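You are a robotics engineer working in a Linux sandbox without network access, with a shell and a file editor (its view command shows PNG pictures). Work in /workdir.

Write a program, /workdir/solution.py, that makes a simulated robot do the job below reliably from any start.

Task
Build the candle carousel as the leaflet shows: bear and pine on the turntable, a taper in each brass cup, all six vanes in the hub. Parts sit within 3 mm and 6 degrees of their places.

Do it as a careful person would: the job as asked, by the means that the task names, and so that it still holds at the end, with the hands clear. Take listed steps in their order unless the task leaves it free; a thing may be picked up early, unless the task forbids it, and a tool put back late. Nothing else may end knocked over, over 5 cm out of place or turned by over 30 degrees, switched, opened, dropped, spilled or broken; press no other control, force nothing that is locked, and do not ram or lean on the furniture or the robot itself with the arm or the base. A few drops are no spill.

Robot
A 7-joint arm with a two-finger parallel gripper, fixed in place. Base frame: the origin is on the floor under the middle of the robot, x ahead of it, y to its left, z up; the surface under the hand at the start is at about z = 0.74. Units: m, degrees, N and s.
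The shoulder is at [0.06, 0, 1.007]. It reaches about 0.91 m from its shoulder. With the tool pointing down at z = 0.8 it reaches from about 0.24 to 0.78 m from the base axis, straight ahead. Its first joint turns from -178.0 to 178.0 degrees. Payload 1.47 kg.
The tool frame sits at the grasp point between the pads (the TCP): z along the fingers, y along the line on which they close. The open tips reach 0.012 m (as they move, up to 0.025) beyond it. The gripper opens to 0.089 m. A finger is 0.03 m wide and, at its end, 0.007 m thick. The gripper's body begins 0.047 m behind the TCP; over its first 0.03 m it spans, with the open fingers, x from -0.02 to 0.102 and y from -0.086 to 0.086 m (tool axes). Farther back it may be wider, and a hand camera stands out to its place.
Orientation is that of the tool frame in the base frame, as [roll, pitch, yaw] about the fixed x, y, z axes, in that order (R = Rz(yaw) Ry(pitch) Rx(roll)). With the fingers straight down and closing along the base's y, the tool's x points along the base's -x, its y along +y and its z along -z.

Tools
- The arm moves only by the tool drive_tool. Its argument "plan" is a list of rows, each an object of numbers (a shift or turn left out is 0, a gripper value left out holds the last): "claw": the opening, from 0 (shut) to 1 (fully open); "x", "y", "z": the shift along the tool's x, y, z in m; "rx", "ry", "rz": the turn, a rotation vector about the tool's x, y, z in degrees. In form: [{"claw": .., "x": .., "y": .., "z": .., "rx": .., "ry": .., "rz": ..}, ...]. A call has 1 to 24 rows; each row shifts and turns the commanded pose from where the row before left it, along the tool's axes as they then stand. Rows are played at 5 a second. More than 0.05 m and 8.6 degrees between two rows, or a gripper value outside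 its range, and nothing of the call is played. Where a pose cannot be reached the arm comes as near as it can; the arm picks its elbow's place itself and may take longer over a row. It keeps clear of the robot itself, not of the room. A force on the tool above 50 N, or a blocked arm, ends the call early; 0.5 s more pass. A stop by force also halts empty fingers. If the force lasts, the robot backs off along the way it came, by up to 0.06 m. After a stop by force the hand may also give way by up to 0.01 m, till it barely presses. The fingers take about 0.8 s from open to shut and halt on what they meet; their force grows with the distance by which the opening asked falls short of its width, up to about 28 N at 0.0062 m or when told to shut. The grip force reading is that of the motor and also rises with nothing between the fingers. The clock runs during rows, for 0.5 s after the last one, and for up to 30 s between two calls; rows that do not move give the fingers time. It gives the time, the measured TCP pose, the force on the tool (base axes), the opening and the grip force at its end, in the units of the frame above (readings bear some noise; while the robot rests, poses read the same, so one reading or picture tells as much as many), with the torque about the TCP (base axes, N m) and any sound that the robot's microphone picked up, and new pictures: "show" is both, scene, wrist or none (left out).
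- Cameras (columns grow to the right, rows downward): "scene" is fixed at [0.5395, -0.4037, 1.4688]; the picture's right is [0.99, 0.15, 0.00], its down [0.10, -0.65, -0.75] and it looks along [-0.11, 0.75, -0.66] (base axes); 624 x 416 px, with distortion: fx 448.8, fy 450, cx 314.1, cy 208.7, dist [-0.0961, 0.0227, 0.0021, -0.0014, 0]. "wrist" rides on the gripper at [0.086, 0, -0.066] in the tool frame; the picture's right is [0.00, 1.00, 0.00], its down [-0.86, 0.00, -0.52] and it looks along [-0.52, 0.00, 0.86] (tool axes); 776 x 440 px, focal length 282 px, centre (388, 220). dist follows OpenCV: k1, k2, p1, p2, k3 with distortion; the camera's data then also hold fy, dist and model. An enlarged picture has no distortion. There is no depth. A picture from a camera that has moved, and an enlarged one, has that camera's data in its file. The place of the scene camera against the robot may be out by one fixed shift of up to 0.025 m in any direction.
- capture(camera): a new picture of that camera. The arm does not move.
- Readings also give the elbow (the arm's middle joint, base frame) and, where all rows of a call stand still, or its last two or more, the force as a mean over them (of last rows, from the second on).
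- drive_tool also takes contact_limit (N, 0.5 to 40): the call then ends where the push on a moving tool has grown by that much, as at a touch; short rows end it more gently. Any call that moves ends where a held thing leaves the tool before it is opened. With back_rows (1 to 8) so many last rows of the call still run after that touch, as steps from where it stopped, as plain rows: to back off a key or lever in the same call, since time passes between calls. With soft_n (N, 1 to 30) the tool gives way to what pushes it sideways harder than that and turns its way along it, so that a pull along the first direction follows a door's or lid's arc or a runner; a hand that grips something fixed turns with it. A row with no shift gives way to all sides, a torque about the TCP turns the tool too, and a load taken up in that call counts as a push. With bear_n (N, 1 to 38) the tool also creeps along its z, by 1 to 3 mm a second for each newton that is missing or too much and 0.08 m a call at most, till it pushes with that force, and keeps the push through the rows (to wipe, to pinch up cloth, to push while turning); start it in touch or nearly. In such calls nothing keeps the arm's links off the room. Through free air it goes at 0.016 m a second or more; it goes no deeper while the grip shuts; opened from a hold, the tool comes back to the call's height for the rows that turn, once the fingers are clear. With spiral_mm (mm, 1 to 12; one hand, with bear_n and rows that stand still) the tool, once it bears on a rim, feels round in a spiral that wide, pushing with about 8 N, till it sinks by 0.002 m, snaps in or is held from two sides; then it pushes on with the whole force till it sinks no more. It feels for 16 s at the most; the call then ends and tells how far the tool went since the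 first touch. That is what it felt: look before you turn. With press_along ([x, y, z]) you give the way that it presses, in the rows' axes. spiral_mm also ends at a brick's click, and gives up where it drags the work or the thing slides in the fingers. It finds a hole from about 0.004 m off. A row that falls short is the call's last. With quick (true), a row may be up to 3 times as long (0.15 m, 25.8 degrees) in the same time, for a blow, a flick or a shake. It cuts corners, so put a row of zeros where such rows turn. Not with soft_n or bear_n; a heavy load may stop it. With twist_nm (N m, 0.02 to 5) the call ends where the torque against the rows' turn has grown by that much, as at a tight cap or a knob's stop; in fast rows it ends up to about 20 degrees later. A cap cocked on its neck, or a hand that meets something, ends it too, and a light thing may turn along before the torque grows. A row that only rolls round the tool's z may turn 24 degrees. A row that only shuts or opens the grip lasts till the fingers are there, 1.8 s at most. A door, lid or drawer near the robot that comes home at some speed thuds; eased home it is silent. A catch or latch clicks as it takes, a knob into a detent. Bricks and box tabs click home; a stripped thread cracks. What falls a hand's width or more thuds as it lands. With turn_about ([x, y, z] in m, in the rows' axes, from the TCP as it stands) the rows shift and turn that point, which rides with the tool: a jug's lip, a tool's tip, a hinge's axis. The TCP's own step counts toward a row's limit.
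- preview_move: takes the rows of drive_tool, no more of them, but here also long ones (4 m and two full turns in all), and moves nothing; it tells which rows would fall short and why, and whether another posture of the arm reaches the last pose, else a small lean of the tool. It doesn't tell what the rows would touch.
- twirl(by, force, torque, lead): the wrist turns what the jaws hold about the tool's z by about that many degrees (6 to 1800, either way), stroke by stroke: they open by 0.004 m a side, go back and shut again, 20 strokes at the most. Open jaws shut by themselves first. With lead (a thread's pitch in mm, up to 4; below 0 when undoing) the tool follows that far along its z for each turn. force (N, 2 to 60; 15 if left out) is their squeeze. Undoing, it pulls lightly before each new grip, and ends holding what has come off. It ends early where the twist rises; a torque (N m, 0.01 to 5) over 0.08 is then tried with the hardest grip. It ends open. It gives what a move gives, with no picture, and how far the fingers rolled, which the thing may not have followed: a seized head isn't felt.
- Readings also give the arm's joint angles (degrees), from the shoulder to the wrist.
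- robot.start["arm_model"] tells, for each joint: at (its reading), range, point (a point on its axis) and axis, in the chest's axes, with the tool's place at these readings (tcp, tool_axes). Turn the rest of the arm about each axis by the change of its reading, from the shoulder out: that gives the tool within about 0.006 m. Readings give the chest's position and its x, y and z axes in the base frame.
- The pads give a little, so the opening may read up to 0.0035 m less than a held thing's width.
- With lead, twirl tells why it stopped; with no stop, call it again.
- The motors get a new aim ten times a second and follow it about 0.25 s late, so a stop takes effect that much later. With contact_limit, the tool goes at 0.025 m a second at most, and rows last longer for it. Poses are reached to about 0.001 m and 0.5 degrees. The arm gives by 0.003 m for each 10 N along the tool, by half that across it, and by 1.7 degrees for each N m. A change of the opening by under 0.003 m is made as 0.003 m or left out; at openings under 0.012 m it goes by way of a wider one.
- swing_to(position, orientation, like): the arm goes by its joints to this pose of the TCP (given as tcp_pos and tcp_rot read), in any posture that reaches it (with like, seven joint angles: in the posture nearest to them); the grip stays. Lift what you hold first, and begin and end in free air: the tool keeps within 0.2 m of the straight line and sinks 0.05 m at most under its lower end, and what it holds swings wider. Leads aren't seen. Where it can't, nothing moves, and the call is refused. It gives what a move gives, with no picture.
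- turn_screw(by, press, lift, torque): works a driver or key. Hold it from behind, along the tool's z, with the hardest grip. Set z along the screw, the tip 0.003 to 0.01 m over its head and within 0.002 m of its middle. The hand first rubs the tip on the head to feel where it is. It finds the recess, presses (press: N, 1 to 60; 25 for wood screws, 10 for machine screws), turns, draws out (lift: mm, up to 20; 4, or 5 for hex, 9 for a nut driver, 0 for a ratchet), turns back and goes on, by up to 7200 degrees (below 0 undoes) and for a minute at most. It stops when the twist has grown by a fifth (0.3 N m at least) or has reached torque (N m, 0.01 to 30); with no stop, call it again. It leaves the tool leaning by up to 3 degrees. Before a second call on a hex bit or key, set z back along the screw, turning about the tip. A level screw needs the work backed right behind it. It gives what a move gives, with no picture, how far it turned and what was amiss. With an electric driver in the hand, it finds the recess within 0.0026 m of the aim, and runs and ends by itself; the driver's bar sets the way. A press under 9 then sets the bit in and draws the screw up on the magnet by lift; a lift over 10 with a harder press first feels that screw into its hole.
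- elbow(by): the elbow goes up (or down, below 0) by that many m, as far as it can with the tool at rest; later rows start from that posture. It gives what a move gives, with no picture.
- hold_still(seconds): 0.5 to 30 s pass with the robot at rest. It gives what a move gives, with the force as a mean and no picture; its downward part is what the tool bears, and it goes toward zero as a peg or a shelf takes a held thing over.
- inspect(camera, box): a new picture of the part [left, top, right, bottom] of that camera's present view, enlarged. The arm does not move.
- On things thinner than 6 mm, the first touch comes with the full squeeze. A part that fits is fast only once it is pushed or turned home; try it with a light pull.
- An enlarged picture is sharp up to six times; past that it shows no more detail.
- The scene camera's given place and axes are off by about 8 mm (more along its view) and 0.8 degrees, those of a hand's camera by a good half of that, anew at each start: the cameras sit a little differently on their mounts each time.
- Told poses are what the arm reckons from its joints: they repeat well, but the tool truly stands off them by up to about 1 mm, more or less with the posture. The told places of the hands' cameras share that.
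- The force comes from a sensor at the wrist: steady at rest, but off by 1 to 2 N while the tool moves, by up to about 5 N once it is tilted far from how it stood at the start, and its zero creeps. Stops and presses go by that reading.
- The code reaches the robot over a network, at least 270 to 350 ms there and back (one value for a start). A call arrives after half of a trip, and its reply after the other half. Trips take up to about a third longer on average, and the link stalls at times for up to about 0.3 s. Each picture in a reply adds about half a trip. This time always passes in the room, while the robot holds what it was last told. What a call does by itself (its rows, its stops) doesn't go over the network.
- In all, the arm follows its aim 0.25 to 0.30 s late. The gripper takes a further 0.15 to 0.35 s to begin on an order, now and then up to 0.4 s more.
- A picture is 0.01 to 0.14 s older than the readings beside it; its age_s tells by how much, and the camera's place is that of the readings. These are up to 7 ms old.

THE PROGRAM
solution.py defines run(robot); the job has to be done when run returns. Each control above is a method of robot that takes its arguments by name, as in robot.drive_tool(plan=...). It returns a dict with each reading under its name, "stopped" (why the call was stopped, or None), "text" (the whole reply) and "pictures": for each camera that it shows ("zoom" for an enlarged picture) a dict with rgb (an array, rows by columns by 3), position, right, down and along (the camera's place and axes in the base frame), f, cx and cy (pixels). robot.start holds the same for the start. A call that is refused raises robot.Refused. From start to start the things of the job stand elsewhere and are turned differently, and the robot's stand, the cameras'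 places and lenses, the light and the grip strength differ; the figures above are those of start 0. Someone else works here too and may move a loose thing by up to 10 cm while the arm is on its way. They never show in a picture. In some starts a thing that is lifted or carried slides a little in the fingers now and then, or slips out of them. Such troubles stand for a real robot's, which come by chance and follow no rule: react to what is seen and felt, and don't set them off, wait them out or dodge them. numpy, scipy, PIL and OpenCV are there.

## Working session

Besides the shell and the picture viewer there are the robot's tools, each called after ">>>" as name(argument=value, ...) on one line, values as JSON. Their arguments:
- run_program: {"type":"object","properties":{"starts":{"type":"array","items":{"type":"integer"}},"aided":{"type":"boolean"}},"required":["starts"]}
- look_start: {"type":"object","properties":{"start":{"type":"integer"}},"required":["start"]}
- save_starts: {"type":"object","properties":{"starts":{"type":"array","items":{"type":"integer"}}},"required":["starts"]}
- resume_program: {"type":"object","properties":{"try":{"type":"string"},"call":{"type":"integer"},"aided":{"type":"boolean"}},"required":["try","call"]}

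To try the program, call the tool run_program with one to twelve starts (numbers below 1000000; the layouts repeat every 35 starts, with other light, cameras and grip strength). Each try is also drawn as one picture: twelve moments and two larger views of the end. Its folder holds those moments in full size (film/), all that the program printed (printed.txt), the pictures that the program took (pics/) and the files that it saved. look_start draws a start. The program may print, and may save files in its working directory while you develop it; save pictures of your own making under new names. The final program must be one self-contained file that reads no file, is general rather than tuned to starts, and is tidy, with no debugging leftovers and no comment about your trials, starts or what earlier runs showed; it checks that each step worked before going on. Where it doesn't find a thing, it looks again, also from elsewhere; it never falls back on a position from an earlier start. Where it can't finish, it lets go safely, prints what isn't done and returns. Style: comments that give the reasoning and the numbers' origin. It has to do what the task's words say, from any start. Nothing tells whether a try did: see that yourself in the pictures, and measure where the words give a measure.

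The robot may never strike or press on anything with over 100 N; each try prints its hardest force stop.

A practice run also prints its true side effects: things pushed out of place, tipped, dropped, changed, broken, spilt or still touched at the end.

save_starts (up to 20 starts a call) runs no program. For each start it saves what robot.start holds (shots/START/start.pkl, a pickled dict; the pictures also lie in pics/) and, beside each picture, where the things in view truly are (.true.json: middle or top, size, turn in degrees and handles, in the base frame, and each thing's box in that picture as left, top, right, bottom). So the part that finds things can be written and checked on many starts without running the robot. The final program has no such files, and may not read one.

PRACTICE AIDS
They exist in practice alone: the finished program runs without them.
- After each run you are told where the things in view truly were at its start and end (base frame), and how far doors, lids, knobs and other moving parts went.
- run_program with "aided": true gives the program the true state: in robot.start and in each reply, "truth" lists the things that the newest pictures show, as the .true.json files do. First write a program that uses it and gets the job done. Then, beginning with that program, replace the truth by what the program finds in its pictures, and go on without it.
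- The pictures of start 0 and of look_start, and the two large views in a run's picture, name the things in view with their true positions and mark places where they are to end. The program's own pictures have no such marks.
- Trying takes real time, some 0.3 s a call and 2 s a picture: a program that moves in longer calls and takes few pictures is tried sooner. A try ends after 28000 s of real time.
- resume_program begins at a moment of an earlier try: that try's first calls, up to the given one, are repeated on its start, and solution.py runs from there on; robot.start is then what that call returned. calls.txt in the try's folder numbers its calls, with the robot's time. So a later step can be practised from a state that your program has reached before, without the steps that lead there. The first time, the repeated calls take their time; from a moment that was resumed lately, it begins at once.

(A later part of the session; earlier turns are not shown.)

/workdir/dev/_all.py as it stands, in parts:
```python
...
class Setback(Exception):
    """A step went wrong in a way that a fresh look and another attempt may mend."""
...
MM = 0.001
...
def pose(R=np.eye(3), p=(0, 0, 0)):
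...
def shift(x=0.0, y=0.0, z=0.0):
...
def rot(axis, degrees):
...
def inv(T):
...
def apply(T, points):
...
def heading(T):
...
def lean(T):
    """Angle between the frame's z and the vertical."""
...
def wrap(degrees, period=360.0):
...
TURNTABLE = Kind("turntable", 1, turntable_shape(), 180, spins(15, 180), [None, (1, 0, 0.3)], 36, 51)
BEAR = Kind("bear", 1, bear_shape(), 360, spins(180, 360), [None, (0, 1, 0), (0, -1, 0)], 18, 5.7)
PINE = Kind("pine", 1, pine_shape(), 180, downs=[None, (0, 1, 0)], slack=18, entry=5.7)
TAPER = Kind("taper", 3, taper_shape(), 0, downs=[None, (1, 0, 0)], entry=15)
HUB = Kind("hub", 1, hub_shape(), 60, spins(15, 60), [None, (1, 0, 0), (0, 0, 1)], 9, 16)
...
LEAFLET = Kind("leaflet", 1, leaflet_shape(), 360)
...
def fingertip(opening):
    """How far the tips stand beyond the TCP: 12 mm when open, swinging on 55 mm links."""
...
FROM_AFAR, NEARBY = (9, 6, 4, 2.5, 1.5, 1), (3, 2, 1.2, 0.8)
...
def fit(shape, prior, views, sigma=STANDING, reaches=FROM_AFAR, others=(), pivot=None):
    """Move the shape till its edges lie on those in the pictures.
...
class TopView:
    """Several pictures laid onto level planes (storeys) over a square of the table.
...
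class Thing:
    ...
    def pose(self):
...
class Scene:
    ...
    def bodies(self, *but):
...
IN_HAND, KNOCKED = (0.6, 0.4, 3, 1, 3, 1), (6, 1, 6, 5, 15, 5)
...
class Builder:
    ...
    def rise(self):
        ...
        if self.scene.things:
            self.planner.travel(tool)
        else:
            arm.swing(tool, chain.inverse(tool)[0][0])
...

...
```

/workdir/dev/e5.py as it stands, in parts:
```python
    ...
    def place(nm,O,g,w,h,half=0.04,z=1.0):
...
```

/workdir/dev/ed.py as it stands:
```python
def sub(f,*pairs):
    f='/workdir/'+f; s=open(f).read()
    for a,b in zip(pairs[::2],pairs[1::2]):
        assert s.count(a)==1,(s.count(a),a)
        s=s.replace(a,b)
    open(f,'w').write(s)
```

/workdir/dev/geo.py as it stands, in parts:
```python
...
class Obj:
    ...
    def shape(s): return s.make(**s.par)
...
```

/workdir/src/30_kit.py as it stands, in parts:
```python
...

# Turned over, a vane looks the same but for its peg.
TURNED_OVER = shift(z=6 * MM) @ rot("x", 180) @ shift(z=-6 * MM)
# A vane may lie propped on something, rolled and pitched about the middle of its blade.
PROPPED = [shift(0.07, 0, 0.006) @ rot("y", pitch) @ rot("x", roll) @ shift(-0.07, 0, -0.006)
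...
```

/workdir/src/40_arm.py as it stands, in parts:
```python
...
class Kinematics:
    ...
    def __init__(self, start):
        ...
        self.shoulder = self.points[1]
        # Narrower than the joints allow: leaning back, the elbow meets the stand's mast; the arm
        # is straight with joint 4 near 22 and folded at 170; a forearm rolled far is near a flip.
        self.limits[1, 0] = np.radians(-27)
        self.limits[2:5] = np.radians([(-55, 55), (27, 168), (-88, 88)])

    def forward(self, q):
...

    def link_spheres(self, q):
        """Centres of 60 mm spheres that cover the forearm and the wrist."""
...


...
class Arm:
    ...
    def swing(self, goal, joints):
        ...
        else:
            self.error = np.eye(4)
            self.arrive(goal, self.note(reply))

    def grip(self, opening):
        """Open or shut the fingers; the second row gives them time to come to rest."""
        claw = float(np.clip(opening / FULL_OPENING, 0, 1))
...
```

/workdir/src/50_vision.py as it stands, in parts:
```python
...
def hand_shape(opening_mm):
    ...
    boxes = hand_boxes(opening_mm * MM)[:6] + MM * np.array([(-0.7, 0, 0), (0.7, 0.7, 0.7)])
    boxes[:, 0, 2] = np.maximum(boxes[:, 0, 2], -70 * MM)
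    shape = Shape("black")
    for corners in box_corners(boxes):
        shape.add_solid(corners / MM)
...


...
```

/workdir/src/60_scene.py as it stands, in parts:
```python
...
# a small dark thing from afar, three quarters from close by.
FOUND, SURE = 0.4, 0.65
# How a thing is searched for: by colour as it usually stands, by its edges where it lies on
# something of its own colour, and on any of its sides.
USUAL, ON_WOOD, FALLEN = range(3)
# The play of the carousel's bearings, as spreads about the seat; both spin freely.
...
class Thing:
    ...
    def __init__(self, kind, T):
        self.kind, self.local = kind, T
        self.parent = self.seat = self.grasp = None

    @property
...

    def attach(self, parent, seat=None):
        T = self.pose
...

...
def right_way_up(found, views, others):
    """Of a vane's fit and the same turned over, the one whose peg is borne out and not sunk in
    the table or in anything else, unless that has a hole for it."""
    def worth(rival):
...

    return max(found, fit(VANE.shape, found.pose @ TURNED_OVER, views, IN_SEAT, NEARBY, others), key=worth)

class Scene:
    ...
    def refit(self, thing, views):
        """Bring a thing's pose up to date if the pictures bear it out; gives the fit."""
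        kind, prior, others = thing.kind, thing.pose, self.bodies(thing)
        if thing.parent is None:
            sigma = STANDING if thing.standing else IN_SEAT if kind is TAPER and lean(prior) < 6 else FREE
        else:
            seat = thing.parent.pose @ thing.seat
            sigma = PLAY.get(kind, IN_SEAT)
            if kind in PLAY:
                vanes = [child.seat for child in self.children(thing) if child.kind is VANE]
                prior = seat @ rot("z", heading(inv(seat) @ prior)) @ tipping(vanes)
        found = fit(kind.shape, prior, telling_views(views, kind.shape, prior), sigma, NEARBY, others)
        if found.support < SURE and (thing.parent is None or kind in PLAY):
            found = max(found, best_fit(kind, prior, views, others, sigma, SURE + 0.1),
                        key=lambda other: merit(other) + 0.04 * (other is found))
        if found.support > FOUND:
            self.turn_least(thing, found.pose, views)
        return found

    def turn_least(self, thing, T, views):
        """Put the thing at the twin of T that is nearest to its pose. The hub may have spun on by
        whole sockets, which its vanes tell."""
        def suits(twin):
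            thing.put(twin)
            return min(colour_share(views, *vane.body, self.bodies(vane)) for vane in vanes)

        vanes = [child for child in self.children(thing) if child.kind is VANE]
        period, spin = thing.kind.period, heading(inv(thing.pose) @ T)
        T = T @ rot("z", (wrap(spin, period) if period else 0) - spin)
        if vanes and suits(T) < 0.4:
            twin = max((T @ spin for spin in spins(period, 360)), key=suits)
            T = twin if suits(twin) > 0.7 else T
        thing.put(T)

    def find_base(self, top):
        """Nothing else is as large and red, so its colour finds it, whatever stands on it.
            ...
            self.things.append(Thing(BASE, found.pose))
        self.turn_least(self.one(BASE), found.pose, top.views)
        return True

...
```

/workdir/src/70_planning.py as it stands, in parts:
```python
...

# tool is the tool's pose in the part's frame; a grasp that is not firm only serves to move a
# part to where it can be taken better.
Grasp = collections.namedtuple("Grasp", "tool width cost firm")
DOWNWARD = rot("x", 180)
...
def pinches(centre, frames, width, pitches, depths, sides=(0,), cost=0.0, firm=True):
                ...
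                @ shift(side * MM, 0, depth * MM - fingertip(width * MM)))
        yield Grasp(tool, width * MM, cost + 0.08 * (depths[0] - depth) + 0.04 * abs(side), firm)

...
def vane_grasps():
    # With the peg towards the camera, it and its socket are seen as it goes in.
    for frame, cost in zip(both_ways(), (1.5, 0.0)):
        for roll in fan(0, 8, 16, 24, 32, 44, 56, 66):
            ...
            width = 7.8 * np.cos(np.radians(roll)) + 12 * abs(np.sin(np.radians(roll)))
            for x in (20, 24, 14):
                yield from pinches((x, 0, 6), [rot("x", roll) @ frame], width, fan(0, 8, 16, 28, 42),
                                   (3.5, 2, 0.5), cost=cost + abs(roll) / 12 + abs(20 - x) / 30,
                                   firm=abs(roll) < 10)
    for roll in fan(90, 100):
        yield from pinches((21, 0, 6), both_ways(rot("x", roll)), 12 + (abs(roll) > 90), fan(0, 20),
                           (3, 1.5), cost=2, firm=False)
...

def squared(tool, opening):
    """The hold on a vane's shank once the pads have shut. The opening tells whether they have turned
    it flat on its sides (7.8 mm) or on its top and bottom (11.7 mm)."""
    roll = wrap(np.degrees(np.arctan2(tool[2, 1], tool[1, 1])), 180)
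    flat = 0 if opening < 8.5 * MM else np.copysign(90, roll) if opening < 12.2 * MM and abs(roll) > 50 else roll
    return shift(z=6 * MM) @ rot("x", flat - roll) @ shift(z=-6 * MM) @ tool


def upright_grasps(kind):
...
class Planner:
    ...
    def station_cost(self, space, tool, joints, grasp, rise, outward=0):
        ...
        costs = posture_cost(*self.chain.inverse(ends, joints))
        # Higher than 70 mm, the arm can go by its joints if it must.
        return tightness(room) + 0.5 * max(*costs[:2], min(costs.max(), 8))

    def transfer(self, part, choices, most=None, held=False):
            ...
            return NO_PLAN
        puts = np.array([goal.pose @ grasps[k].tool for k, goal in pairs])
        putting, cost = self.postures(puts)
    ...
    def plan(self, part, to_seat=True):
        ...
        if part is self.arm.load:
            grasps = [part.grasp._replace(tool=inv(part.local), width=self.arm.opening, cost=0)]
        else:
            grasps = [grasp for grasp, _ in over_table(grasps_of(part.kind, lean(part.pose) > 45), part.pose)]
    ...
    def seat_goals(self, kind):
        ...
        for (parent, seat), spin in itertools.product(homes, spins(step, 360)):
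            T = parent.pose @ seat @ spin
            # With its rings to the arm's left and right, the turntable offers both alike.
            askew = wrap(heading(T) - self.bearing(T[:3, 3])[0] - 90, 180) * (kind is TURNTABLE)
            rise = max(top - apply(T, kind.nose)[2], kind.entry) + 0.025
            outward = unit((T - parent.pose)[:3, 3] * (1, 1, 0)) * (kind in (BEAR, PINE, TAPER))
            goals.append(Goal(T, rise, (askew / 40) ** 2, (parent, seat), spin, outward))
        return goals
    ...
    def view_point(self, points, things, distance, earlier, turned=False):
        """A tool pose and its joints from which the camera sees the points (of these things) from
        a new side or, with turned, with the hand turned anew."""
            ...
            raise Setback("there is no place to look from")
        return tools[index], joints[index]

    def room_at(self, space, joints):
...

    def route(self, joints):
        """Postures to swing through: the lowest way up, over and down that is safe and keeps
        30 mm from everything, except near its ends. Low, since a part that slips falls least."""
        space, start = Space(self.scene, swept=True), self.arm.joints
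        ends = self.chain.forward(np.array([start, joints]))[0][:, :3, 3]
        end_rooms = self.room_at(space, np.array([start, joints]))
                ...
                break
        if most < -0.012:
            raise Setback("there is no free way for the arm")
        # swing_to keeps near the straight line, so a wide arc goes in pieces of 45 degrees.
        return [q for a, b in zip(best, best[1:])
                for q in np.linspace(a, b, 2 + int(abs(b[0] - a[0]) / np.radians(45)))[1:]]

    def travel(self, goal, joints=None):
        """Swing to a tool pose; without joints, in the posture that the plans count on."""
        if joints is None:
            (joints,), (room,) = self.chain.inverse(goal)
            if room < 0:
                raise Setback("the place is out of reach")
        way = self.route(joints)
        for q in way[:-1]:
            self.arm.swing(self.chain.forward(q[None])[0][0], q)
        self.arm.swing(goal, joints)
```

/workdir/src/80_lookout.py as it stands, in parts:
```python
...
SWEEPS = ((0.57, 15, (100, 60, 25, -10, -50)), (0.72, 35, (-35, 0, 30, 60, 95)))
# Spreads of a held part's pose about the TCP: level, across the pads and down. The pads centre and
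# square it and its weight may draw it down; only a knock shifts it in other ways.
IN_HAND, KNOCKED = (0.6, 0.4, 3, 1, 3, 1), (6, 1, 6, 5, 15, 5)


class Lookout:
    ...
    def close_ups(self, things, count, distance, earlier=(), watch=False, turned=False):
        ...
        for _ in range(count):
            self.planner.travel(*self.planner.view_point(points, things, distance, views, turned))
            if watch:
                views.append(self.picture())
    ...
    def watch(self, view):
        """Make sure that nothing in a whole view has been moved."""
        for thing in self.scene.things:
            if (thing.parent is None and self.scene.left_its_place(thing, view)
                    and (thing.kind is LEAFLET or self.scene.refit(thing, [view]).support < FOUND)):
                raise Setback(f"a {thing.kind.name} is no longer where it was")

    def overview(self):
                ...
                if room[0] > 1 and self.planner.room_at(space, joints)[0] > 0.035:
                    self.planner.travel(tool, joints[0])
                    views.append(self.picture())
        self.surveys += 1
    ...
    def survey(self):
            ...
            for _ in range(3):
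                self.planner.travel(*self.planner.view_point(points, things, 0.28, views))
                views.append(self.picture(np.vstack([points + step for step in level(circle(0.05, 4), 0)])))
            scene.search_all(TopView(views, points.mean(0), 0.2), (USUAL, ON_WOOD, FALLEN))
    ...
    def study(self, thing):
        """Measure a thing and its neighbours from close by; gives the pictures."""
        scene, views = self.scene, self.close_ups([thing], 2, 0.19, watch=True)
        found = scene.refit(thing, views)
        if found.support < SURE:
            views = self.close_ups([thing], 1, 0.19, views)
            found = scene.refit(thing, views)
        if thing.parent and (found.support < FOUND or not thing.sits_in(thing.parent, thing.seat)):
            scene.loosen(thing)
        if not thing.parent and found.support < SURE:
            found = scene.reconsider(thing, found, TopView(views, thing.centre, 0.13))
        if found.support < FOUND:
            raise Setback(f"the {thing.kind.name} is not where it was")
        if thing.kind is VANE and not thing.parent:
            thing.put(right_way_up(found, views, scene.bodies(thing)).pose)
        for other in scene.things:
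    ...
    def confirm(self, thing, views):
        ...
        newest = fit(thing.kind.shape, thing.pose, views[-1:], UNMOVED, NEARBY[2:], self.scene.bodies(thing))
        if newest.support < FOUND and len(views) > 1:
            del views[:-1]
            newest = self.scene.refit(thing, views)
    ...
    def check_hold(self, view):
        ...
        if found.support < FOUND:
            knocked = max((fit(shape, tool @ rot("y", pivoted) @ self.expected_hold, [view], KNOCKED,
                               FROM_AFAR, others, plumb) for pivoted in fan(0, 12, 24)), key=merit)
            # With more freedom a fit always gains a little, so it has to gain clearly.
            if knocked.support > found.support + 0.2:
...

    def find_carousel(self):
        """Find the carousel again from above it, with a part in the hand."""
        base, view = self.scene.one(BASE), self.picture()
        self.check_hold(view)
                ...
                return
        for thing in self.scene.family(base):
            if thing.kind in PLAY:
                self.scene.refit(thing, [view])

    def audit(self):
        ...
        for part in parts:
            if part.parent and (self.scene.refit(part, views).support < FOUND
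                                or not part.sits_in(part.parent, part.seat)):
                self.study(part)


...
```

```bash
cd /workdir/dev && cat > h5.py <<'EOF'
from h3 import *
def est2(d,v,others,variant,kind):
    tool=v.tool; expected=tool@d['first']; shape=kind.shape
    plumb = tool @ rot("y", np.degrees(np.arctan2(-tool[2, 0], -tool[2, 2])))
    if variant==0: return max((fit(shape,shift(*sag*MM*plumb[:3,2])@expected,[v],IN_HAND,NEARBY,others,plumb) for sag in (0,3,6)),key=merit)
    v.own=[(open_hand(round(d['opening']/MM*2)/2),tool)]
    plumb=pose(plumb[:3,:3],apply(tool,(0,0,fingertip(d['opening'])-5*MM)))
    sig=VAR[variant]
    return fit(shape,expected,[v],sig,(6,4,2.5,1.5,1,.8),others,plumb)
VAR={1:(1,.3,2,4,5,1),2:(.6,.3,2,1,3,1),3:(.6,.3,2,1,1,1),4:(.6,.3,1.2,1,2,1)}
for kind in (TAPER,BEAR,PINE,TURNTABLE,HUB):
    D=load(kind.name); R={int(k):[] for k in sys.argv[1:]}
    for d in D:
        v=view_of(d['run'],d); others=scene_of(d).bodies(); own=v.own
        for k in R:
            v.own=list(own); v.cache.pop('fingers',None); f=est2(d,v,others,k,kind); c=apply(f.pose,kind.shape.centre if kind is not TAPER else (0,0,.0425)); t=truth_of(d,kind.name,c)
            if t is None or np.linalg.norm(c-t['centre'])>.03: continue
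            R[k].append(dict(run=d['run'],n=d['n'],hold=d['hold'],s=f.support,seen=f.seen,e=(c-t['centre']-d['off'])*1e3,tilt=lean(f.pose)-t['tilt'],local=inv(v.tool)@f.pose,first=d['first']))
    for k,q in R.items():
        pickle.dump(q,open(f'h5_{kind.name}{k}.pkl','wb'))
        e=np.array([x['e'] for x in q]); e-=np.median(e,0)*(0,0,1); ti=np.array([x['tilt'] for x in q]); P=lambda a:np.percentile(np.abs(a),(50,90,98))
        print(kind.name,k,len(q),'s %.2f'%np.median([x['s'] for x in q]),'blind %.2f'%np.mean([x['seen']<.08 for x in q]),'xy',P(np.hypot(*e.T[:2])),'z',P(e[:,2]),'tilt',P(ti))
EOF
./py h5.py 0 1 2 3 4
```

```text
taper 0 212 s 0.61 blind 0.00 xy [1.  1.8 2.7] z [1.9 3.  3.6] tilt [0.7 1.8 2.3]
taper 1 212 s 0.58 blind 0.00 xy [0.7 1.4 1.9] z [0.3 0.9 1.3] tilt [0.4 1.  1.3]
taper 2 212 s 0.58 blind 0.00 xy [0.7 1.3 1.8] z [0.3 0.8 1.2] tilt [0.4 0.8 1. ]
taper 3 212 s 0.57 blind 0.00 xy [0.7 1.3 1.8] z [0.4 0.8 1.3] tilt [0.3 0.7 0.8]
taper 4 212 s 0.57 blind 0.00 xy [0.7 1.4 1.8] z [0.3 0.8 1.2] tilt [0.3 0.7 0.9]
bear 0 90 s 0.61 blind 0.08 xy [0.7 1.1 1.6] z [0.3 0.9 1.4] tilt [0.6 2.7 3.4]
bear 1 90 s 0.61 blind 0.08 xy [0.6 1.1 2. ] z [0.4 0.8 1. ] tilt [0.5 1.6 2.3]
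bear 2 90 s 0.60 blind 0.08 xy [0.7 1.1 2. ] z [0.4 0.9 1.1] tilt [0.5 2.6 3.7]
bear 3 90 s 0.59 blind 0.08 xy [0.7 1.1 1.9] z [0.3 0.8 1.2] tilt [0.3 2.3 3.9]
bear 4 90 s 0.58 blind 0.08 xy [0.7 1.1 2. ] z [0.4 1.3 2. ] tilt [0.4 2.2 3.8]
pine 0 96 s 0.68 blind 0.35 xy [0.7 1.1 1.4] z [0.4 1.5 3.8] tilt [0.3 1.3 1.7]
pine 1 96 s 0.69 blind 0.35 xy [0.6 1.3 1.9] z [0.3 0.9 2.1] tilt [0.5 1.7 2.5]
pine 2 96 s 0.64 blind 0.35 xy [0.7 1.2 1.7] z [0.3 0.8 2.1] tilt [0.2 1.1 1.4]
pine 3 96 s 0.58 blind 0.35 xy [0.7 1.2 1.7] z [0.3 0.9 2.1] tilt [0.2 0.5 0.7]
pine 4 96 s 0.62 blind 0.35 xy [0.7 1.2 1.7] z [0.3 0.8 2.1] tilt [0.2 0.6 0.8]
turntable 0 128 s 0.66 blind 0.00 xy [1.  1.6 1.8] z [0.4 1.3 3.4] tilt [0.3 0.8 1.2]
turntable 1 128 s 0.63 blind 0.00 xy [0.8 1.3 1.6] z [0.3 0.8 1.3] tilt [0.2 0.6 0.9]
turntable 2 128 s 0.57 blind 0.00 xy [1.1 1.8 2. ] z [0.3 0.8 1.2] tilt [0.3 0.9 1.2]
turntable 3 128 s 0.59 blind 0.00 xy [1.1 1.7 1.9] z [0.3 0.9 1.2] tilt [0.3 0.5 0.7]
turntable 4 128 s 0.56 blind 0.00 xy [1.1 1.7 2. ] z [0.3 0.8 1.5] tilt [0.4 0.9 1.1]
hub 0 44 s 0.63 blind 0.00 xy [0.6 1.3 1.8] z [0.3 0.8 1.1] tilt [0.6 1.  1.3]
hub 1 44 s 0.65 blind 0.00 xy [0.6 1.  1.5] z [0.3 0.7 1. ] tilt [0.7 0.9 1.6]
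hub 2 44 s 0.65 blind 0.00 xy [0.6 1.1 1.6] z [0.3 0.8 1. ] tilt [0.7 0.9 1.4]
hub 3 44 s 0.61 blind 0.00 xy [0.6 1.1 1.6] z [0.3 0.8 0.9] tilt [0.3 0.6 0.6]
hub 4 44 s 0.64 blind 0.00 xy [0.6 1.1 1.5] z [0.3 0.8 0.8] tilt [0.6 0.9 1.1]
```

```bash
cd /workdir && for r in 019_start121 019_start127 018_start45 018_start51 018_start105; do grep -B1 -A2 REFUSED runs/$r/log.txt | sed -e 's/  */ /g' -e 's/w0\.[0-9]* F\[[^]]*\]//' | cut -c1-150 | head -8; done; grep -E '^      #16[5-8] ' runs/018_start45/log.txt | sed -e 's/  */ /g' | cut -c1-150
```

```text
 #740 swing t1386.6 n0 [0.6507, 0.1511, 1.0645] [-142.6, -5.1, 33.6]  q[-2, 48, 7, 37, 31, 110, -26] ''
 #741 swing_to REFUSED it found no way there; nothing moved
 #742 drive t1392.3 n22 [0.4998, 0.3212, 1.0631] [-179.8, 3.8, -166.6]  q[19, 11, 20, 90, -6, 77, -154] ''
 #743 swing t1393.7 n0 [0.5002, 0.3213, 1.0039] [-179.9, 3.8, -166.8]  q[35, 10, 2, 99, -2, 67, -156] ''
 #507 swing t1009.9 n0 [0.6725, 0.2449, 1.1159] [-155.1, 14.9, -163.7]  q[32, 35, 0, 50, -28, 88, -162] ''
 #508 swing_to REFUSED it found no way there; nothing moved
 #509 drive t1016.0 n24 [0.4717, 0.2845, 1.1176] [173.2, -4.5, 20.3]  q[45, 3, -7, 89, -8, 85, 19] ''
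 #510 drive t1018.6 n9 [0.3891, 0.2807, 1.1065] [-179.7, -0.6, -46.0]  q[49, -9, -8, 104, -2, 85, 88] ''
 #532 swing t1050.7 n0 [0.4455, 0.533, 1.0208] [-171.1, 18.4, 167.1]  q[62, 49, 0, 38, -20, 97, -106] ''
 #533 swing_to REFUSED it found no way there; nothing moved
 #534 drive t1056.3 n22 [0.1365, 0.6302, 1.0209] [-155.2, 12.3, 41.0]  q[73, 28, 0, 75, 28, 75, 28] ''
 #535 swing t1058.0 n0 [0.137, 0.63, 0.8325] [-155.5, 12.4, 41.3]  q[72, 38, 4, 90, 32, 52, 17] ''
 #372 swing t709.1 n0 [0.1405, 0.5273, 1.0414] [-179.8, -60.2, 89.7]  q[66, -6, -1, 141, -61, -25, 46] ''
 #373 swing_to REFUSED it found no way there; nothing moved
 #374 drive t715.1 n24 [0.6414, 0.1936, 1.0129] [173.2, -50.5, -41.3]  q[39, 22, -6, 94, -53, 69, 100] ''
 #375 drive t717.6 n8 [0.6199, 0.032, 1.041] [-179.7, -60.1, -90.1]  q[36, 31, -16, 79, -47, 96, 116] ''
--
 #429 swing t813.4 n0 [0.6211, 0.0314, 1.0419] [-179.3, -60.1, -90.6]  q[27, 30, -3, 78, -52, 99, 119] ''
 #430 swing_to REFUSED it found no way there; nothing moved
 #431 drive t820.2 n24 [0.3958, 0.5048, 1.0105] [179.2, -48.8, 43.2]  q[33, 4, 21, 123, -64, 11, 69] ''
 #165 drive t317.2 n7 [0.3498, 0.3311, 0.8782] [-179.7, -39.7, 46.5] w0.0161 F[0.2, 0.7, 0.5] q[-64, 9, 126, 159, 51, -20, -42] ''
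 #166 inspect [261, 161, 514, 305]
 #167 swing t323.8 n0 [0.3386, 0.475, 0.9551] [-165.8, -33.7, 64.4] w0.0161 F[-0.5, 0.2, -0.1] q[-26, 7, 83, 130, 34, 22, -42] ''
 #168 swing t325.6 n0 [0.3464, 0.4696, 1.0685] [-172.2, -21.2, 86.9] w0.0161 F[0.1, 0.6, 0.3] q[11, 4, 43, 102, 18, 63, -42] ''
```

```bash
cd /workdir && ls runs/019_start117/film | head -30; python3 -c "
import pickle,numpy as np
for s in range(0,35,4):
    st=pickle.load(open(f'shots/{s}/start.pkl','rb')); print(s,st['chest position'],np.round(st['arm_model']['point'][1],3))
"
```

```text
00_0s.png
01_39s.png
02_107s.png
03_148s.png
04_219s.png
05_309s.png
06_433s.png
07_605s.png
08_839s.png
09_983s.png
10_1150s.png
11_1342s.png
0 [0.0001, -0.0, 1.0067] [0.06 0.   0.  ]
4 [0.0001, 0.0001, 1.007] [0.06 0.   0.  ]
8 [0.0002, 0.0001, 1.0069] [0.06 0.   0.  ]
12 [0.0002, 0.0, 1.0071] [0.06 0.   0.  ]
16 [-0.0, 0.0001, 1.0068] [0.06 0.   0.  ]
20 [0.0001, 0.0, 1.0071] [0.06 0.   0.  ]
24 [-0.0, -0.0001, 1.007] [0.06 0.   0.  ]
28 [-0.0001, -0.0, 1.0071] [0.06 0.   0.  ]
32 [-0.0, -0.0002, 1.0071] [0.06 0.   0.  ]
```

View /workdir/runs/019_start117/film/04_219s.png

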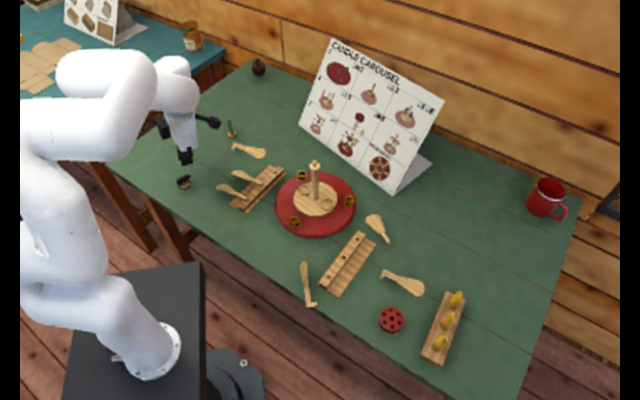

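```bash
cd /workdir/dev && cp -r ../src ../dev/src_019 && ./py - <<'EOF'
from ed import sub
sub('src/40_arm.py',
'''        # Narrower than the joints allow: leaning back, the elbow meets the stand's mast; the arm
        # is straight with joint 4 near 22 and folded at 170; a forearm rolled far is near a flip.
        self.limits[1, 0] = np.radians(-27)
        self.limits[2:5] = np.radians([(-55, 55), (27, 168), (-88, 88)])
''','''        # Narrower than the joints allow: the elbow stays over the stand and upright; the arm is
        # straight with joint 4 near 22 and folded at 170; a forearm rolled far is near a flip; a
        # wrist bent farther brings the camera against the forearm.
        self.limits[1:6] = np.radians([(-48, 110), (-55, 55), (27, 168), (-88, 88), (-80, 140)])
''',
'''            self.error = np.eye(4)
            self.arrive(goal, self.note(reply))
''','''            self.error = np.eye(4)
            self.arrive(goal, self.note(reply))
            if np.abs(np.subtract(*self.chain.link_spheres(np.array([self.joints, joints])))).max() > 0.08:
                raise Setback("the arm took another posture than was asked for")
''',
'''    def link_spheres(self, q):''','''    def swings(self, start, end):
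        """Postures that cut a way by the joints into short swings. Where the tool would stray 0.2 m
        from the straight line or sink 0.05 m, swing_to makes for some other posture; these keep
        within 0.4 of both."""
        track = self.forward(np.linspace(start, end, 9))[0][:, :3, 3]
        line = np.linspace(track[0], track[-1], 9)
        if (np.linalg.norm(track - line, axis=1).max() < 0.08 and track[:, 2].min() > line[:, 2].min() - 0.02
                and np.abs(end - start).max() < np.radians(120)):
            return [end]
        return self.swings(start, (start + end) / 2) + self.swings((start + end) / 2, end)

    def link_spheres(self, q):''')
sub('src/50_vision.py',
'''    boxes[:, 0, 2] = np.maximum(boxes[:, 0, 2], -70 * MM)
''','''    boxes[:, 0, 2] = np.maximum(boxes[:, 0, 2], -70 * MM)
    boxes[3:5, 0, 1] = min(opening_mm / 2, 8) * MM  # it sees through between the links
''')
sub('src/60_scene.py',
'''        kind, prior, others = thing.kind, thing.pose, self.bodies(thing)
        if thing.parent is None:
            sigma = STANDING if thing.standing else IN_SEAT if kind is TAPER and lean(prior) < 6 else FREE
        else:
            seat = thing.parent.pose @ thing.seat
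            sigma = PLAY.get(kind, IN_SEAT)
            if kind in PLAY:
                vanes = [child.seat for child in self.children(thing) if child.kind is VANE]
                prior = seat @ rot("z", heading(inv(seat) @ prior)) @ tipping(vanes)
        found = fit(kind.shape, prior, telling_views(views, kind.shape, prior), sigma, NEARBY, others)
        if found.support < SURE and (thing.parent is None or kind in PLAY):
            found = max(found, best_fit(kind, prior, views, others, sigma, SURE + 0.1),
                        key=lambda other: merit(other) + 0.04 * (other is found))
        if found.support > FOUND:
            self.turn_least(thing, found.pose, views)
        return found

    def turn_least(self, thing, T, views):
        """Put the thing at the twin of T that is nearest to its pose. The hub may have spun on by
        whole sockets, which its vanes tell."""
        def suits(twin):
            thing.put(twin)
            return min(colour_share(views, *vane.body, self.bodies(vane)) for vane in vanes)

        vanes = [child for child in self.children(thing) if child.kind is VANE]
        period, spin = thing.kind.period, heading(inv(thing.pose) @ T)
        T = T @ rot("z", (wrap(spin, period) if period else 0) - spin)
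        if vanes and suits(T) < 0.4:
            twin = max((T @ spin for spin in spins(period, 360)), key=suits)
            T = twin if suits(twin) > 0.7 else T
        thing.put(T)
''','''        kind, vanes = thing.kind, self.children(thing) * (thing.kind is HUB)
        if vanes:
            self.follow_vanes(thing, views)
        prior, others = thing.pose, self.bodies(thing)
        if thing.parent is None:
            sigma = STANDING if thing.standing else IN_SEAT if kind is TAPER and lean(prior) < 6 else FREE
        else:
            seat, sigma = thing.parent.pose @ thing.seat, PLAY.get(kind, IN_SEAT)
            if kind in PLAY:
                prior = seat @ rot("z", heading(inv(seat) @ prior)) @ tipping([vane.seat for vane in vanes])
        found = fit(kind.shape, prior, telling_views(views, kind.shape, prior), sigma, NEARBY, others)
        if kind in PLAY and thing.parent and found.seen < GLIMPSE:
            return found
        if found.support < SURE and (thing.parent is None or kind in PLAY) and not vanes:
            found = max(found, best_fit(kind, prior, views, others, sigma, SURE + 0.1),
                        key=lambda other: merit(other) + 0.04 * (other is found))
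        if found.support > FOUND:
            thing.turn_least(found.pose)
        return found

    def follow_vanes(self, hub, views):
        """Spin the hub to where its vanes show, if they plainly are not where they were."""
        def suits(angle):
            T = hub.pose @ rot("z", angle)
            return np.mean([colour_share(views, VANE.shape, T @ vane.local, []) for vane in self.children(hub)])

        views = telling_views(views, HUB.shape, hub.pose, 3)
        if suits(0) < 0.75:
            # Three or six vanes suit several spins alike; the least is taken.
            angle = max(range(-180, 180, 4), key=lambda angle: suits(angle) - abs(angle) / 4000)
            if suits(angle) > max(suits(0) + 0.12, 0.7):
                hub.put(hub.pose @ rot("z", angle))

    def looks_right(self, thing, views):
        """From 0 to 1, how well the pictures show the thing's colours in its place. This serves
        where its edges are lost in the shade."""
        return colour_share(views, *thing.body, self.bodies(thing))
''',
'''        self.turn_least(self.one(BASE), found.pose, top.views)
''','''        self.one(BASE).turn_least(found.pose)
''',
'''    def attach(self, parent, seat=None):''','''    def turn_least(self, T):
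        """Go to T, or to the twin of it that is turned least from the present pose."""
        spin = heading(inv(self.pose) @ T)
        self.put(T @ rot("z", (wrap(spin, self.kind.period) if self.kind.period else 0) - spin))

    def attach(self, parent, seat=None):''',
'''FOUND, SURE = 0.4, 0.65
''','''FOUND, SURE = 0.4, 0.65
# With less than this share of its edges in sight, a thing that spins freely cannot be placed.
GLIMPSE = 0.35
''')
sub('src/70_planning.py',
'''# tool is the tool's pose in the part's frame; a grasp that is not firm only serves to move a
# part to where it can be taken better.
Grasp = collections.namedtuple("Grasp", "tool width cost firm")''',
'''# tool is the tool's pose in the part's frame, and hold the same once the pads have shut; a grasp
# that is not firm only serves to move a part to where it can be taken better.
Grasp = collections.namedtuple("Grasp", "tool hold width cost firm")''',
'''        yield Grasp(tool, width * MM,''','''        yield Grasp(tool, tool, width * MM,''',
'''            for x in (20, 24, 14):
                yield from pinches((x, 0, 6), [rot("x", roll) @ frame], width, fan(0, 8, 16, 28, 42),
                                   (3.5, 2, 0.5), cost=cost + abs(roll) / 12 + abs(20 - x) / 30,
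                                   firm=abs(roll) < 10)
''','''            for x in (20, 24, 14):
                for grasp in pinches((x, 0, 6), [rot("x", roll) @ frame], width, fan(0, 8, 16, 28, 42),
                                     (3.5, 2, 0.5), cost=cost + np.sqrt(abs(roll) / 4) + abs(20 - x) / 30,
                                     firm=abs(roll) < 10):
                    yield grasp._replace(hold=rolled(-roll * grasp.firm) @ grasp.tool)
''',
'''    for frame, cost in zip(both_ways(), (1.5, 0.0)):''','''    for frame, cost in zip(both_ways(), (2.5, 0.0)):''',
'''def squared(tool, opening):
    """The hold on a vane's shank once the pads have shut. The opening tells whether they have turned
    it flat on its sides (7.8 mm) or on its top and bottom (11.7 mm)."""
    roll = wrap(np.degrees(np.arctan2(tool[2, 1], tool[1, 1])), 180)
    flat = 0 if opening < 8.5 * MM else np.copysign(90, roll) if opening < 12.2 * MM and abs(roll) > 50 else roll
    return shift(z=6 * MM) @ rot("x", flat - roll) @ shift(z=-6 * MM) @ tool
''','''def squared(tool, opening):
    """The hold on a vane's shank once the pads have shut. The opening tells whether they have turned
    it flat on its sides (7.8 mm) or on its top and bottom (11.7 mm)."""
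    roll = wrap(np.degrees(np.arctan2(tool[2, 1], tool[1, 1])), 180)
    if opening < 8.5 * MM:
        return rolled(-roll) @ tool
    return rolled(np.copysign(90, roll) - roll) @ tool if opening < 12.2 * MM and abs(roll) > 50 else tool
''',
'''        puts = np.array([goal.pose @ grasps[k].tool for k, goal in pairs])''','''        puts = np.array([goal.pose @ (grasps[k].hold if goal.home else grasps[k].tool) for k, goal in pairs])''',
'''            grasps = [part.grasp._replace(tool=inv(part.local), width=self.arm.opening, cost=0)]
''','''            grasps = [Grasp(inv(part.local), inv(part.local), self.arm.opening, 0, part.firm)]
''',
'''            # With its rings to the arm's left and right, the turntable offers both alike.
            askew = wrap(heading(T) - self.bearing(T[:3, 3])[0] - 90, 180) * (kind is TURNTABLE)
''','''            # With its rings to the arm's left and right, the turntable offers both alike; turned
            # so, the hub has no socket straight away from the arm, where the wrist's range ends.
            askew = wrap(heading(T) - self.bearing(T[:3, 3])[0] - 90, kind.period or 1) * (kind in PLAY)
''',
'''            goals.append(Goal(T, rise, (askew / 40) ** 2,''','''            goals.append(Goal(T, rise, (askew / (15 if kind is HUB else 40)) ** 2,''',
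'''        """A tool pose and its joints from which''','''        """A tool pose from which''',
'''        return tools[index], joints[index]
''','''        return tools[index]
''',
'''        space, start = Space(self.scene, swept=True), self.arm.joints
        ends''','''        start = self.arm.joints
        ends''',
'''    def route(self, joints):''','''    def route(self, joints, space):''',
'''        if most < -0.012:
            raise Setback("there is no free way for the arm")
        # swing_to keeps near the straight line, so a wide arc goes in pieces of 45 degrees.
        return [q for a, b in zip(best, best[1:])
                for q in np.linspace(a, b, 2 + int(abs(b[0] - a[0]) / np.radians(45)))[1:]]

    def travel(self, goal, joints=None):
        """Swing to a tool pose; without joints, in the posture that the plans count on."""
        if joints is None:
            (joints,), (room,) = self.chain.inverse(goal)
            if room < 0:
                raise Setback("the place is out of reach")
        way = self.route(joints)
        for q in way[:-1]:
''','''        return [q for a, b in zip(best, best[1:]) for q in self.chain.swings(a, b) if most > -0.012]

    def reach(self, tools, station=None):
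        """Postures for tool poses and their room; near a station, in the posture planned for it."""
        return self.chain.inverse(tools, None if station is None else self.chain.inverse(station)[0])

    def travel(self, goal, station=None):
        """Swing to a tool pose, and if that can be, clear of wherever the hub's vanes may spin."""
        (joints,), (room,) = self.reach(goal, station)
        if room < 0:
            raise Setback("the place is out of reach")
        way = self.route(joints, Space(self.scene, swept=True)) or self.route(joints, Space(self.scene))
        if not way:
            raise Setback("there is no free way for the arm")
        for q in way[:-1]:
''')
sub('src/30_kit.py',
'''# Turned over, a vane looks the same but for its peg.
TURNED_OVER = shift(z=6 * MM) @ rot("x", 180) @ shift(z=-6 * MM)
''','''def rolled(angle):
    """A vane's turn about the middle line of its shank."""
    return shift(z=6 * MM) @ rot("x", angle) @ shift(z=-6 * MM)


''')
sub('src/60_scene.py',
'''    return max(found, fit(VANE.shape, found.pose @ TURNED_OVER, views,''','''    return max(found, fit(VANE.shape, found.pose @ rolled(180), views,''',
'''    """Of a vane's fit and the same turned over, the one whose peg is borne out and not sunk in
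    the table or in anything else, unless that has a hole for it."""''',
'''    """Turned over, a vane looks the same but for its peg. Gives the fit whose peg is borne out and
    not sunk in the table or in anything else, unless that has a hole for it."""''',
'''        self.kind, self.local = kind, T
        self.parent = self.seat = self.grasp = None
''','''        self.kind, self.local = kind, T
        self.parent, self.seat, self.firm = None, None, False
''')
EOF
grep -n TURNED_OVER ../src/*.py *.py | grep -v _all
```

```text
(no output)
```

```bash
cd /workdir/dev && ./py - <<'EOF'
from ed import sub
sub('src/70_planning.py',
'''            T = parent.pose @ seat @ spin
            # With its rings to the arm's left and right, the turntable offers both alike; turned
            # so, the hub has no socket straight away from the arm, where the wrist's range ends.
            askew = wrap(heading(T) - self.bearing(T[:3, 3])[0] - 90, kind.period or 1) * (kind in PLAY)
''','''            askew = wrap(heading(spin), 180) * (kind is TURNTABLE)
            if kind in PLAY:
                # With its rings to the arm's left and right, the turntable offers both alike; turned
                # so, the hub has no socket straight away from the arm, where the wrist's range ends.
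                spin = rot("z", self.bearing(base.centre)[0] + 90 - heading(parent.pose)) @ spin
            T = parent.pose @ seat @ spin
''',
'''(askew / (15 if kind is HUB else 40)) ** 2,''','''(askew / 40) ** 2,''',
'''        # Higher than 70 mm, the arm can go by its joints if it must.
        return tightness(room) + 0.5 * max(*costs[:2], min(costs.max(), 8))
''','''        # Higher than 70 mm, the arm can go by its joints if it must, but best is a free way up.
        roofed = min(space.for_hand(shift(z=up) @ hover_over(tool), grasp.width) for up in (0.06, 0.12)) < 5 * MM
        return tightness(room) + 0.5 * max(*costs[:2], min(costs.max(), 8)) + 10 * roofed
''')
sub('src/80_lookout.py',
'''# Spreads of a held part's pose about the TCP: level, across the pads and down. The pads centre and
# square it and its weight may draw it down; only a knock shifts it in other ways.
IN_HAND, KNOCKED = (0.6, 0.4, 3, 1, 3, 1), (6, 1, 6, 5, 15, 5)
''','''# Spreads of a held part's pose about the fingertips: level, across the pads and down. The pads centre
# it, its weight may draw it down or turn it a little, and only a knock shifts it far.
IN_HAND, KNOCKED = (1, 0.3, 2, 3, 4, 1), (6, 1, 6, 5, 15, 5)
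''',
'''            self.planner.travel(*self.planner.view_point(points, things, distance, views, turned))
''','''            self.planner.travel(self.planner.view_point(points, things, distance, views, turned))
''',
'''        """Make sure that nothing in a whole view has been moved."""
        for thing in self.scene.things:
            if (thing.parent is None and self.scene.left_its_place(thing, view)
                    and (thing.kind is LEAFLET or self.scene.refit(thing, [view]).support < FOUND)):
                raise''','''        """Make sure that nothing in a whole view has been moved."""
        for thing in self.scene.things:
            if (thing.parent is None and self.scene.left_its_place(thing, view)
                    and (thing.kind is LEAFLET or self.scene.refit(thing, [view]).support < FOUND)):
                raise''',
'''                    self.planner.travel(tool, joints[0])
''','''                    self.planner.travel(tool)
''',
'''                self.planner.travel(*self.planner.view_point(points, things, 0.28, views))
''','''                self.planner.travel(self.planner.view_point(points, things, 0.28, views))
''',
'''        scene, views = self.scene, self.close_ups([thing], 2, 0.19, watch=True)
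        found = scene.refit(thing, views)
        if found.support < SURE:
            views = self.close_ups([thing], 1, 0.19, views)
            found = scene.refit(thing, views)
        if thing.parent and (found.support < FOUND or not thing.sits_in(thing.parent, thing.seat)):
            scene.loosen(thing)
        if not thing.parent and found.support < SURE:
            found = scene.reconsider(thing, found, TopView(views, thing.centre, 0.13))
        if found.support < FOUND:
            raise Setback(f"the {thing.kind.name} is not where it was")
        if thing.kind is VANE and not thing.parent:
''','''        scene, views = self.scene, self.close_ups([thing], 2, 0.19, watch=not thing.parent)
        if thing.parent:
            scene.refit(thing.parent, views)
        found = scene.refit(thing, views)
        if found.support < SURE:
            views = self.close_ups([thing], 1, 0.19, views)
            found = scene.refit(thing, views)
        if thing.parent:
            if scene.in_its_seat(thing, found, views, 0.45):
                return views
            scene.loosen(thing)
        if found.support < SURE:
            found = scene.reconsider(thing, found, TopView(views, thing.centre, 0.13))
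        if found.support < FOUND:
            raise Setback(f"the {thing.kind.name} is not where it was")
        if thing.kind is VANE:
''',
'''        if newest.support < FOUND and len(views) > 1:
''','''        if thing.kind in PLAY and thing.parent and newest.seen < GLIMPSE:
            # The hand hides it; it stands as it did if the base and all that rides on it do.
            return (self.confirm(self.scene.one(BASE), views)
                    and all(self.scene.looks_right(rider, views) > 0.4 for rider in self.scene.children(thing)))
        if newest.support < FOUND and len(views) > 1:
''',
'''        plumb = tool @ rot("y", np.degrees(np.arctan2(-tool[2, 0], -tool[2, 2])))
        del view.own[1:]
        found = max((fit(shape, shift(*sag * MM * plumb[:3, 2]) @ expected, [view], IN_HAND, NEARBY, others,
                         plumb) for sag in (0, 3, 6)), key=merit)
        if found.seen < 0.08:
''','''        tips = tool @ shift(z=fingertip(self.arm.opening) - 5 * MM)
        plumb = tips @ rot("y", np.degrees(np.arctan2(-tool[2, 0], -tool[2, 2])))
        del view.own[1:]
        # A vane's shank may have stayed on its corners, or have come flat since.
        fits = [fit(shape, expected @ rolled(roll), [view], IN_HAND, FROM_AFAR[1:], others, plumb)
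                for roll in (fan(0, 8) if part.kind is VANE else [0])]
        found = max(fits, key=lambda other: merit(other) + 0.04 * (other is fits[0]))
        if found.seen < 0.08:
''',
'''            knocked = max((fit(shape, tool @ rot("y", pivoted) @ self.expected_hold, [view], KNOCKED,
                               FROM_AFAR, others, plumb) for pivoted in fan(0, 12, 24)), key=merit)
''','''            knocked = max((fit(shape, tips @ rot("y", pivoted) @ inv(tips) @ expected, [view], KNOCKED,
                               FROM_AFAR, others, plumb) for pivoted in fan(0, 12, 24)), key=merit)
''',
'''    def find_carousel(self):
        """Find the carousel again from above it, with a part in the hand."""
''','''    def find_carousel(self, carrier):
        """Find the carousel again from above it, with a part in the hand. If the hand hides the carrier
        of that part's seat, it is measured from the side."""
''',
'''        for thing in self.scene.family(base):
            if thing.kind in PLAY:
                self.scene.refit(thing, [view])
''','''        seen = {thing: self.scene.refit(thing, [view]).seen
                for thing in self.scene.family(base) if thing.kind in PLAY}
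        if seen.get(carrier, 1) < GLIMPSE:
            back, views = self.arm.aim, self.close_ups([carrier], 2, 0.2)
            for thing in (base, *seen):
                self.scene.refit(thing, views)
            self.planner.travel(back, self.arm.joints)
''',
'''            if part.parent and (self.scene.refit(part, views).support < FOUND
                                or not part.sits_in(part.parent, part.seat)):
                self.study(part)
''','''            if part.parent and not self.scene.in_its_seat(part, self.scene.refit(part, views), views, 0.7):
                self.study(part)
''')
sub('src/60_scene.py',
'''    def find_base(self, top):''','''    def in_its_seat(self, part, found, views, likeness):
        """Whether a built-in part sits as it should; failing a fit, whether it looks that much like it."""
        if found.support < FOUND and self.looks_right(part, views) < likeness:
            return False
        return part.sits_in(part.parent, part.seat)

    def find_base(self, top):''')
EOF
```

```text
(no output)
```

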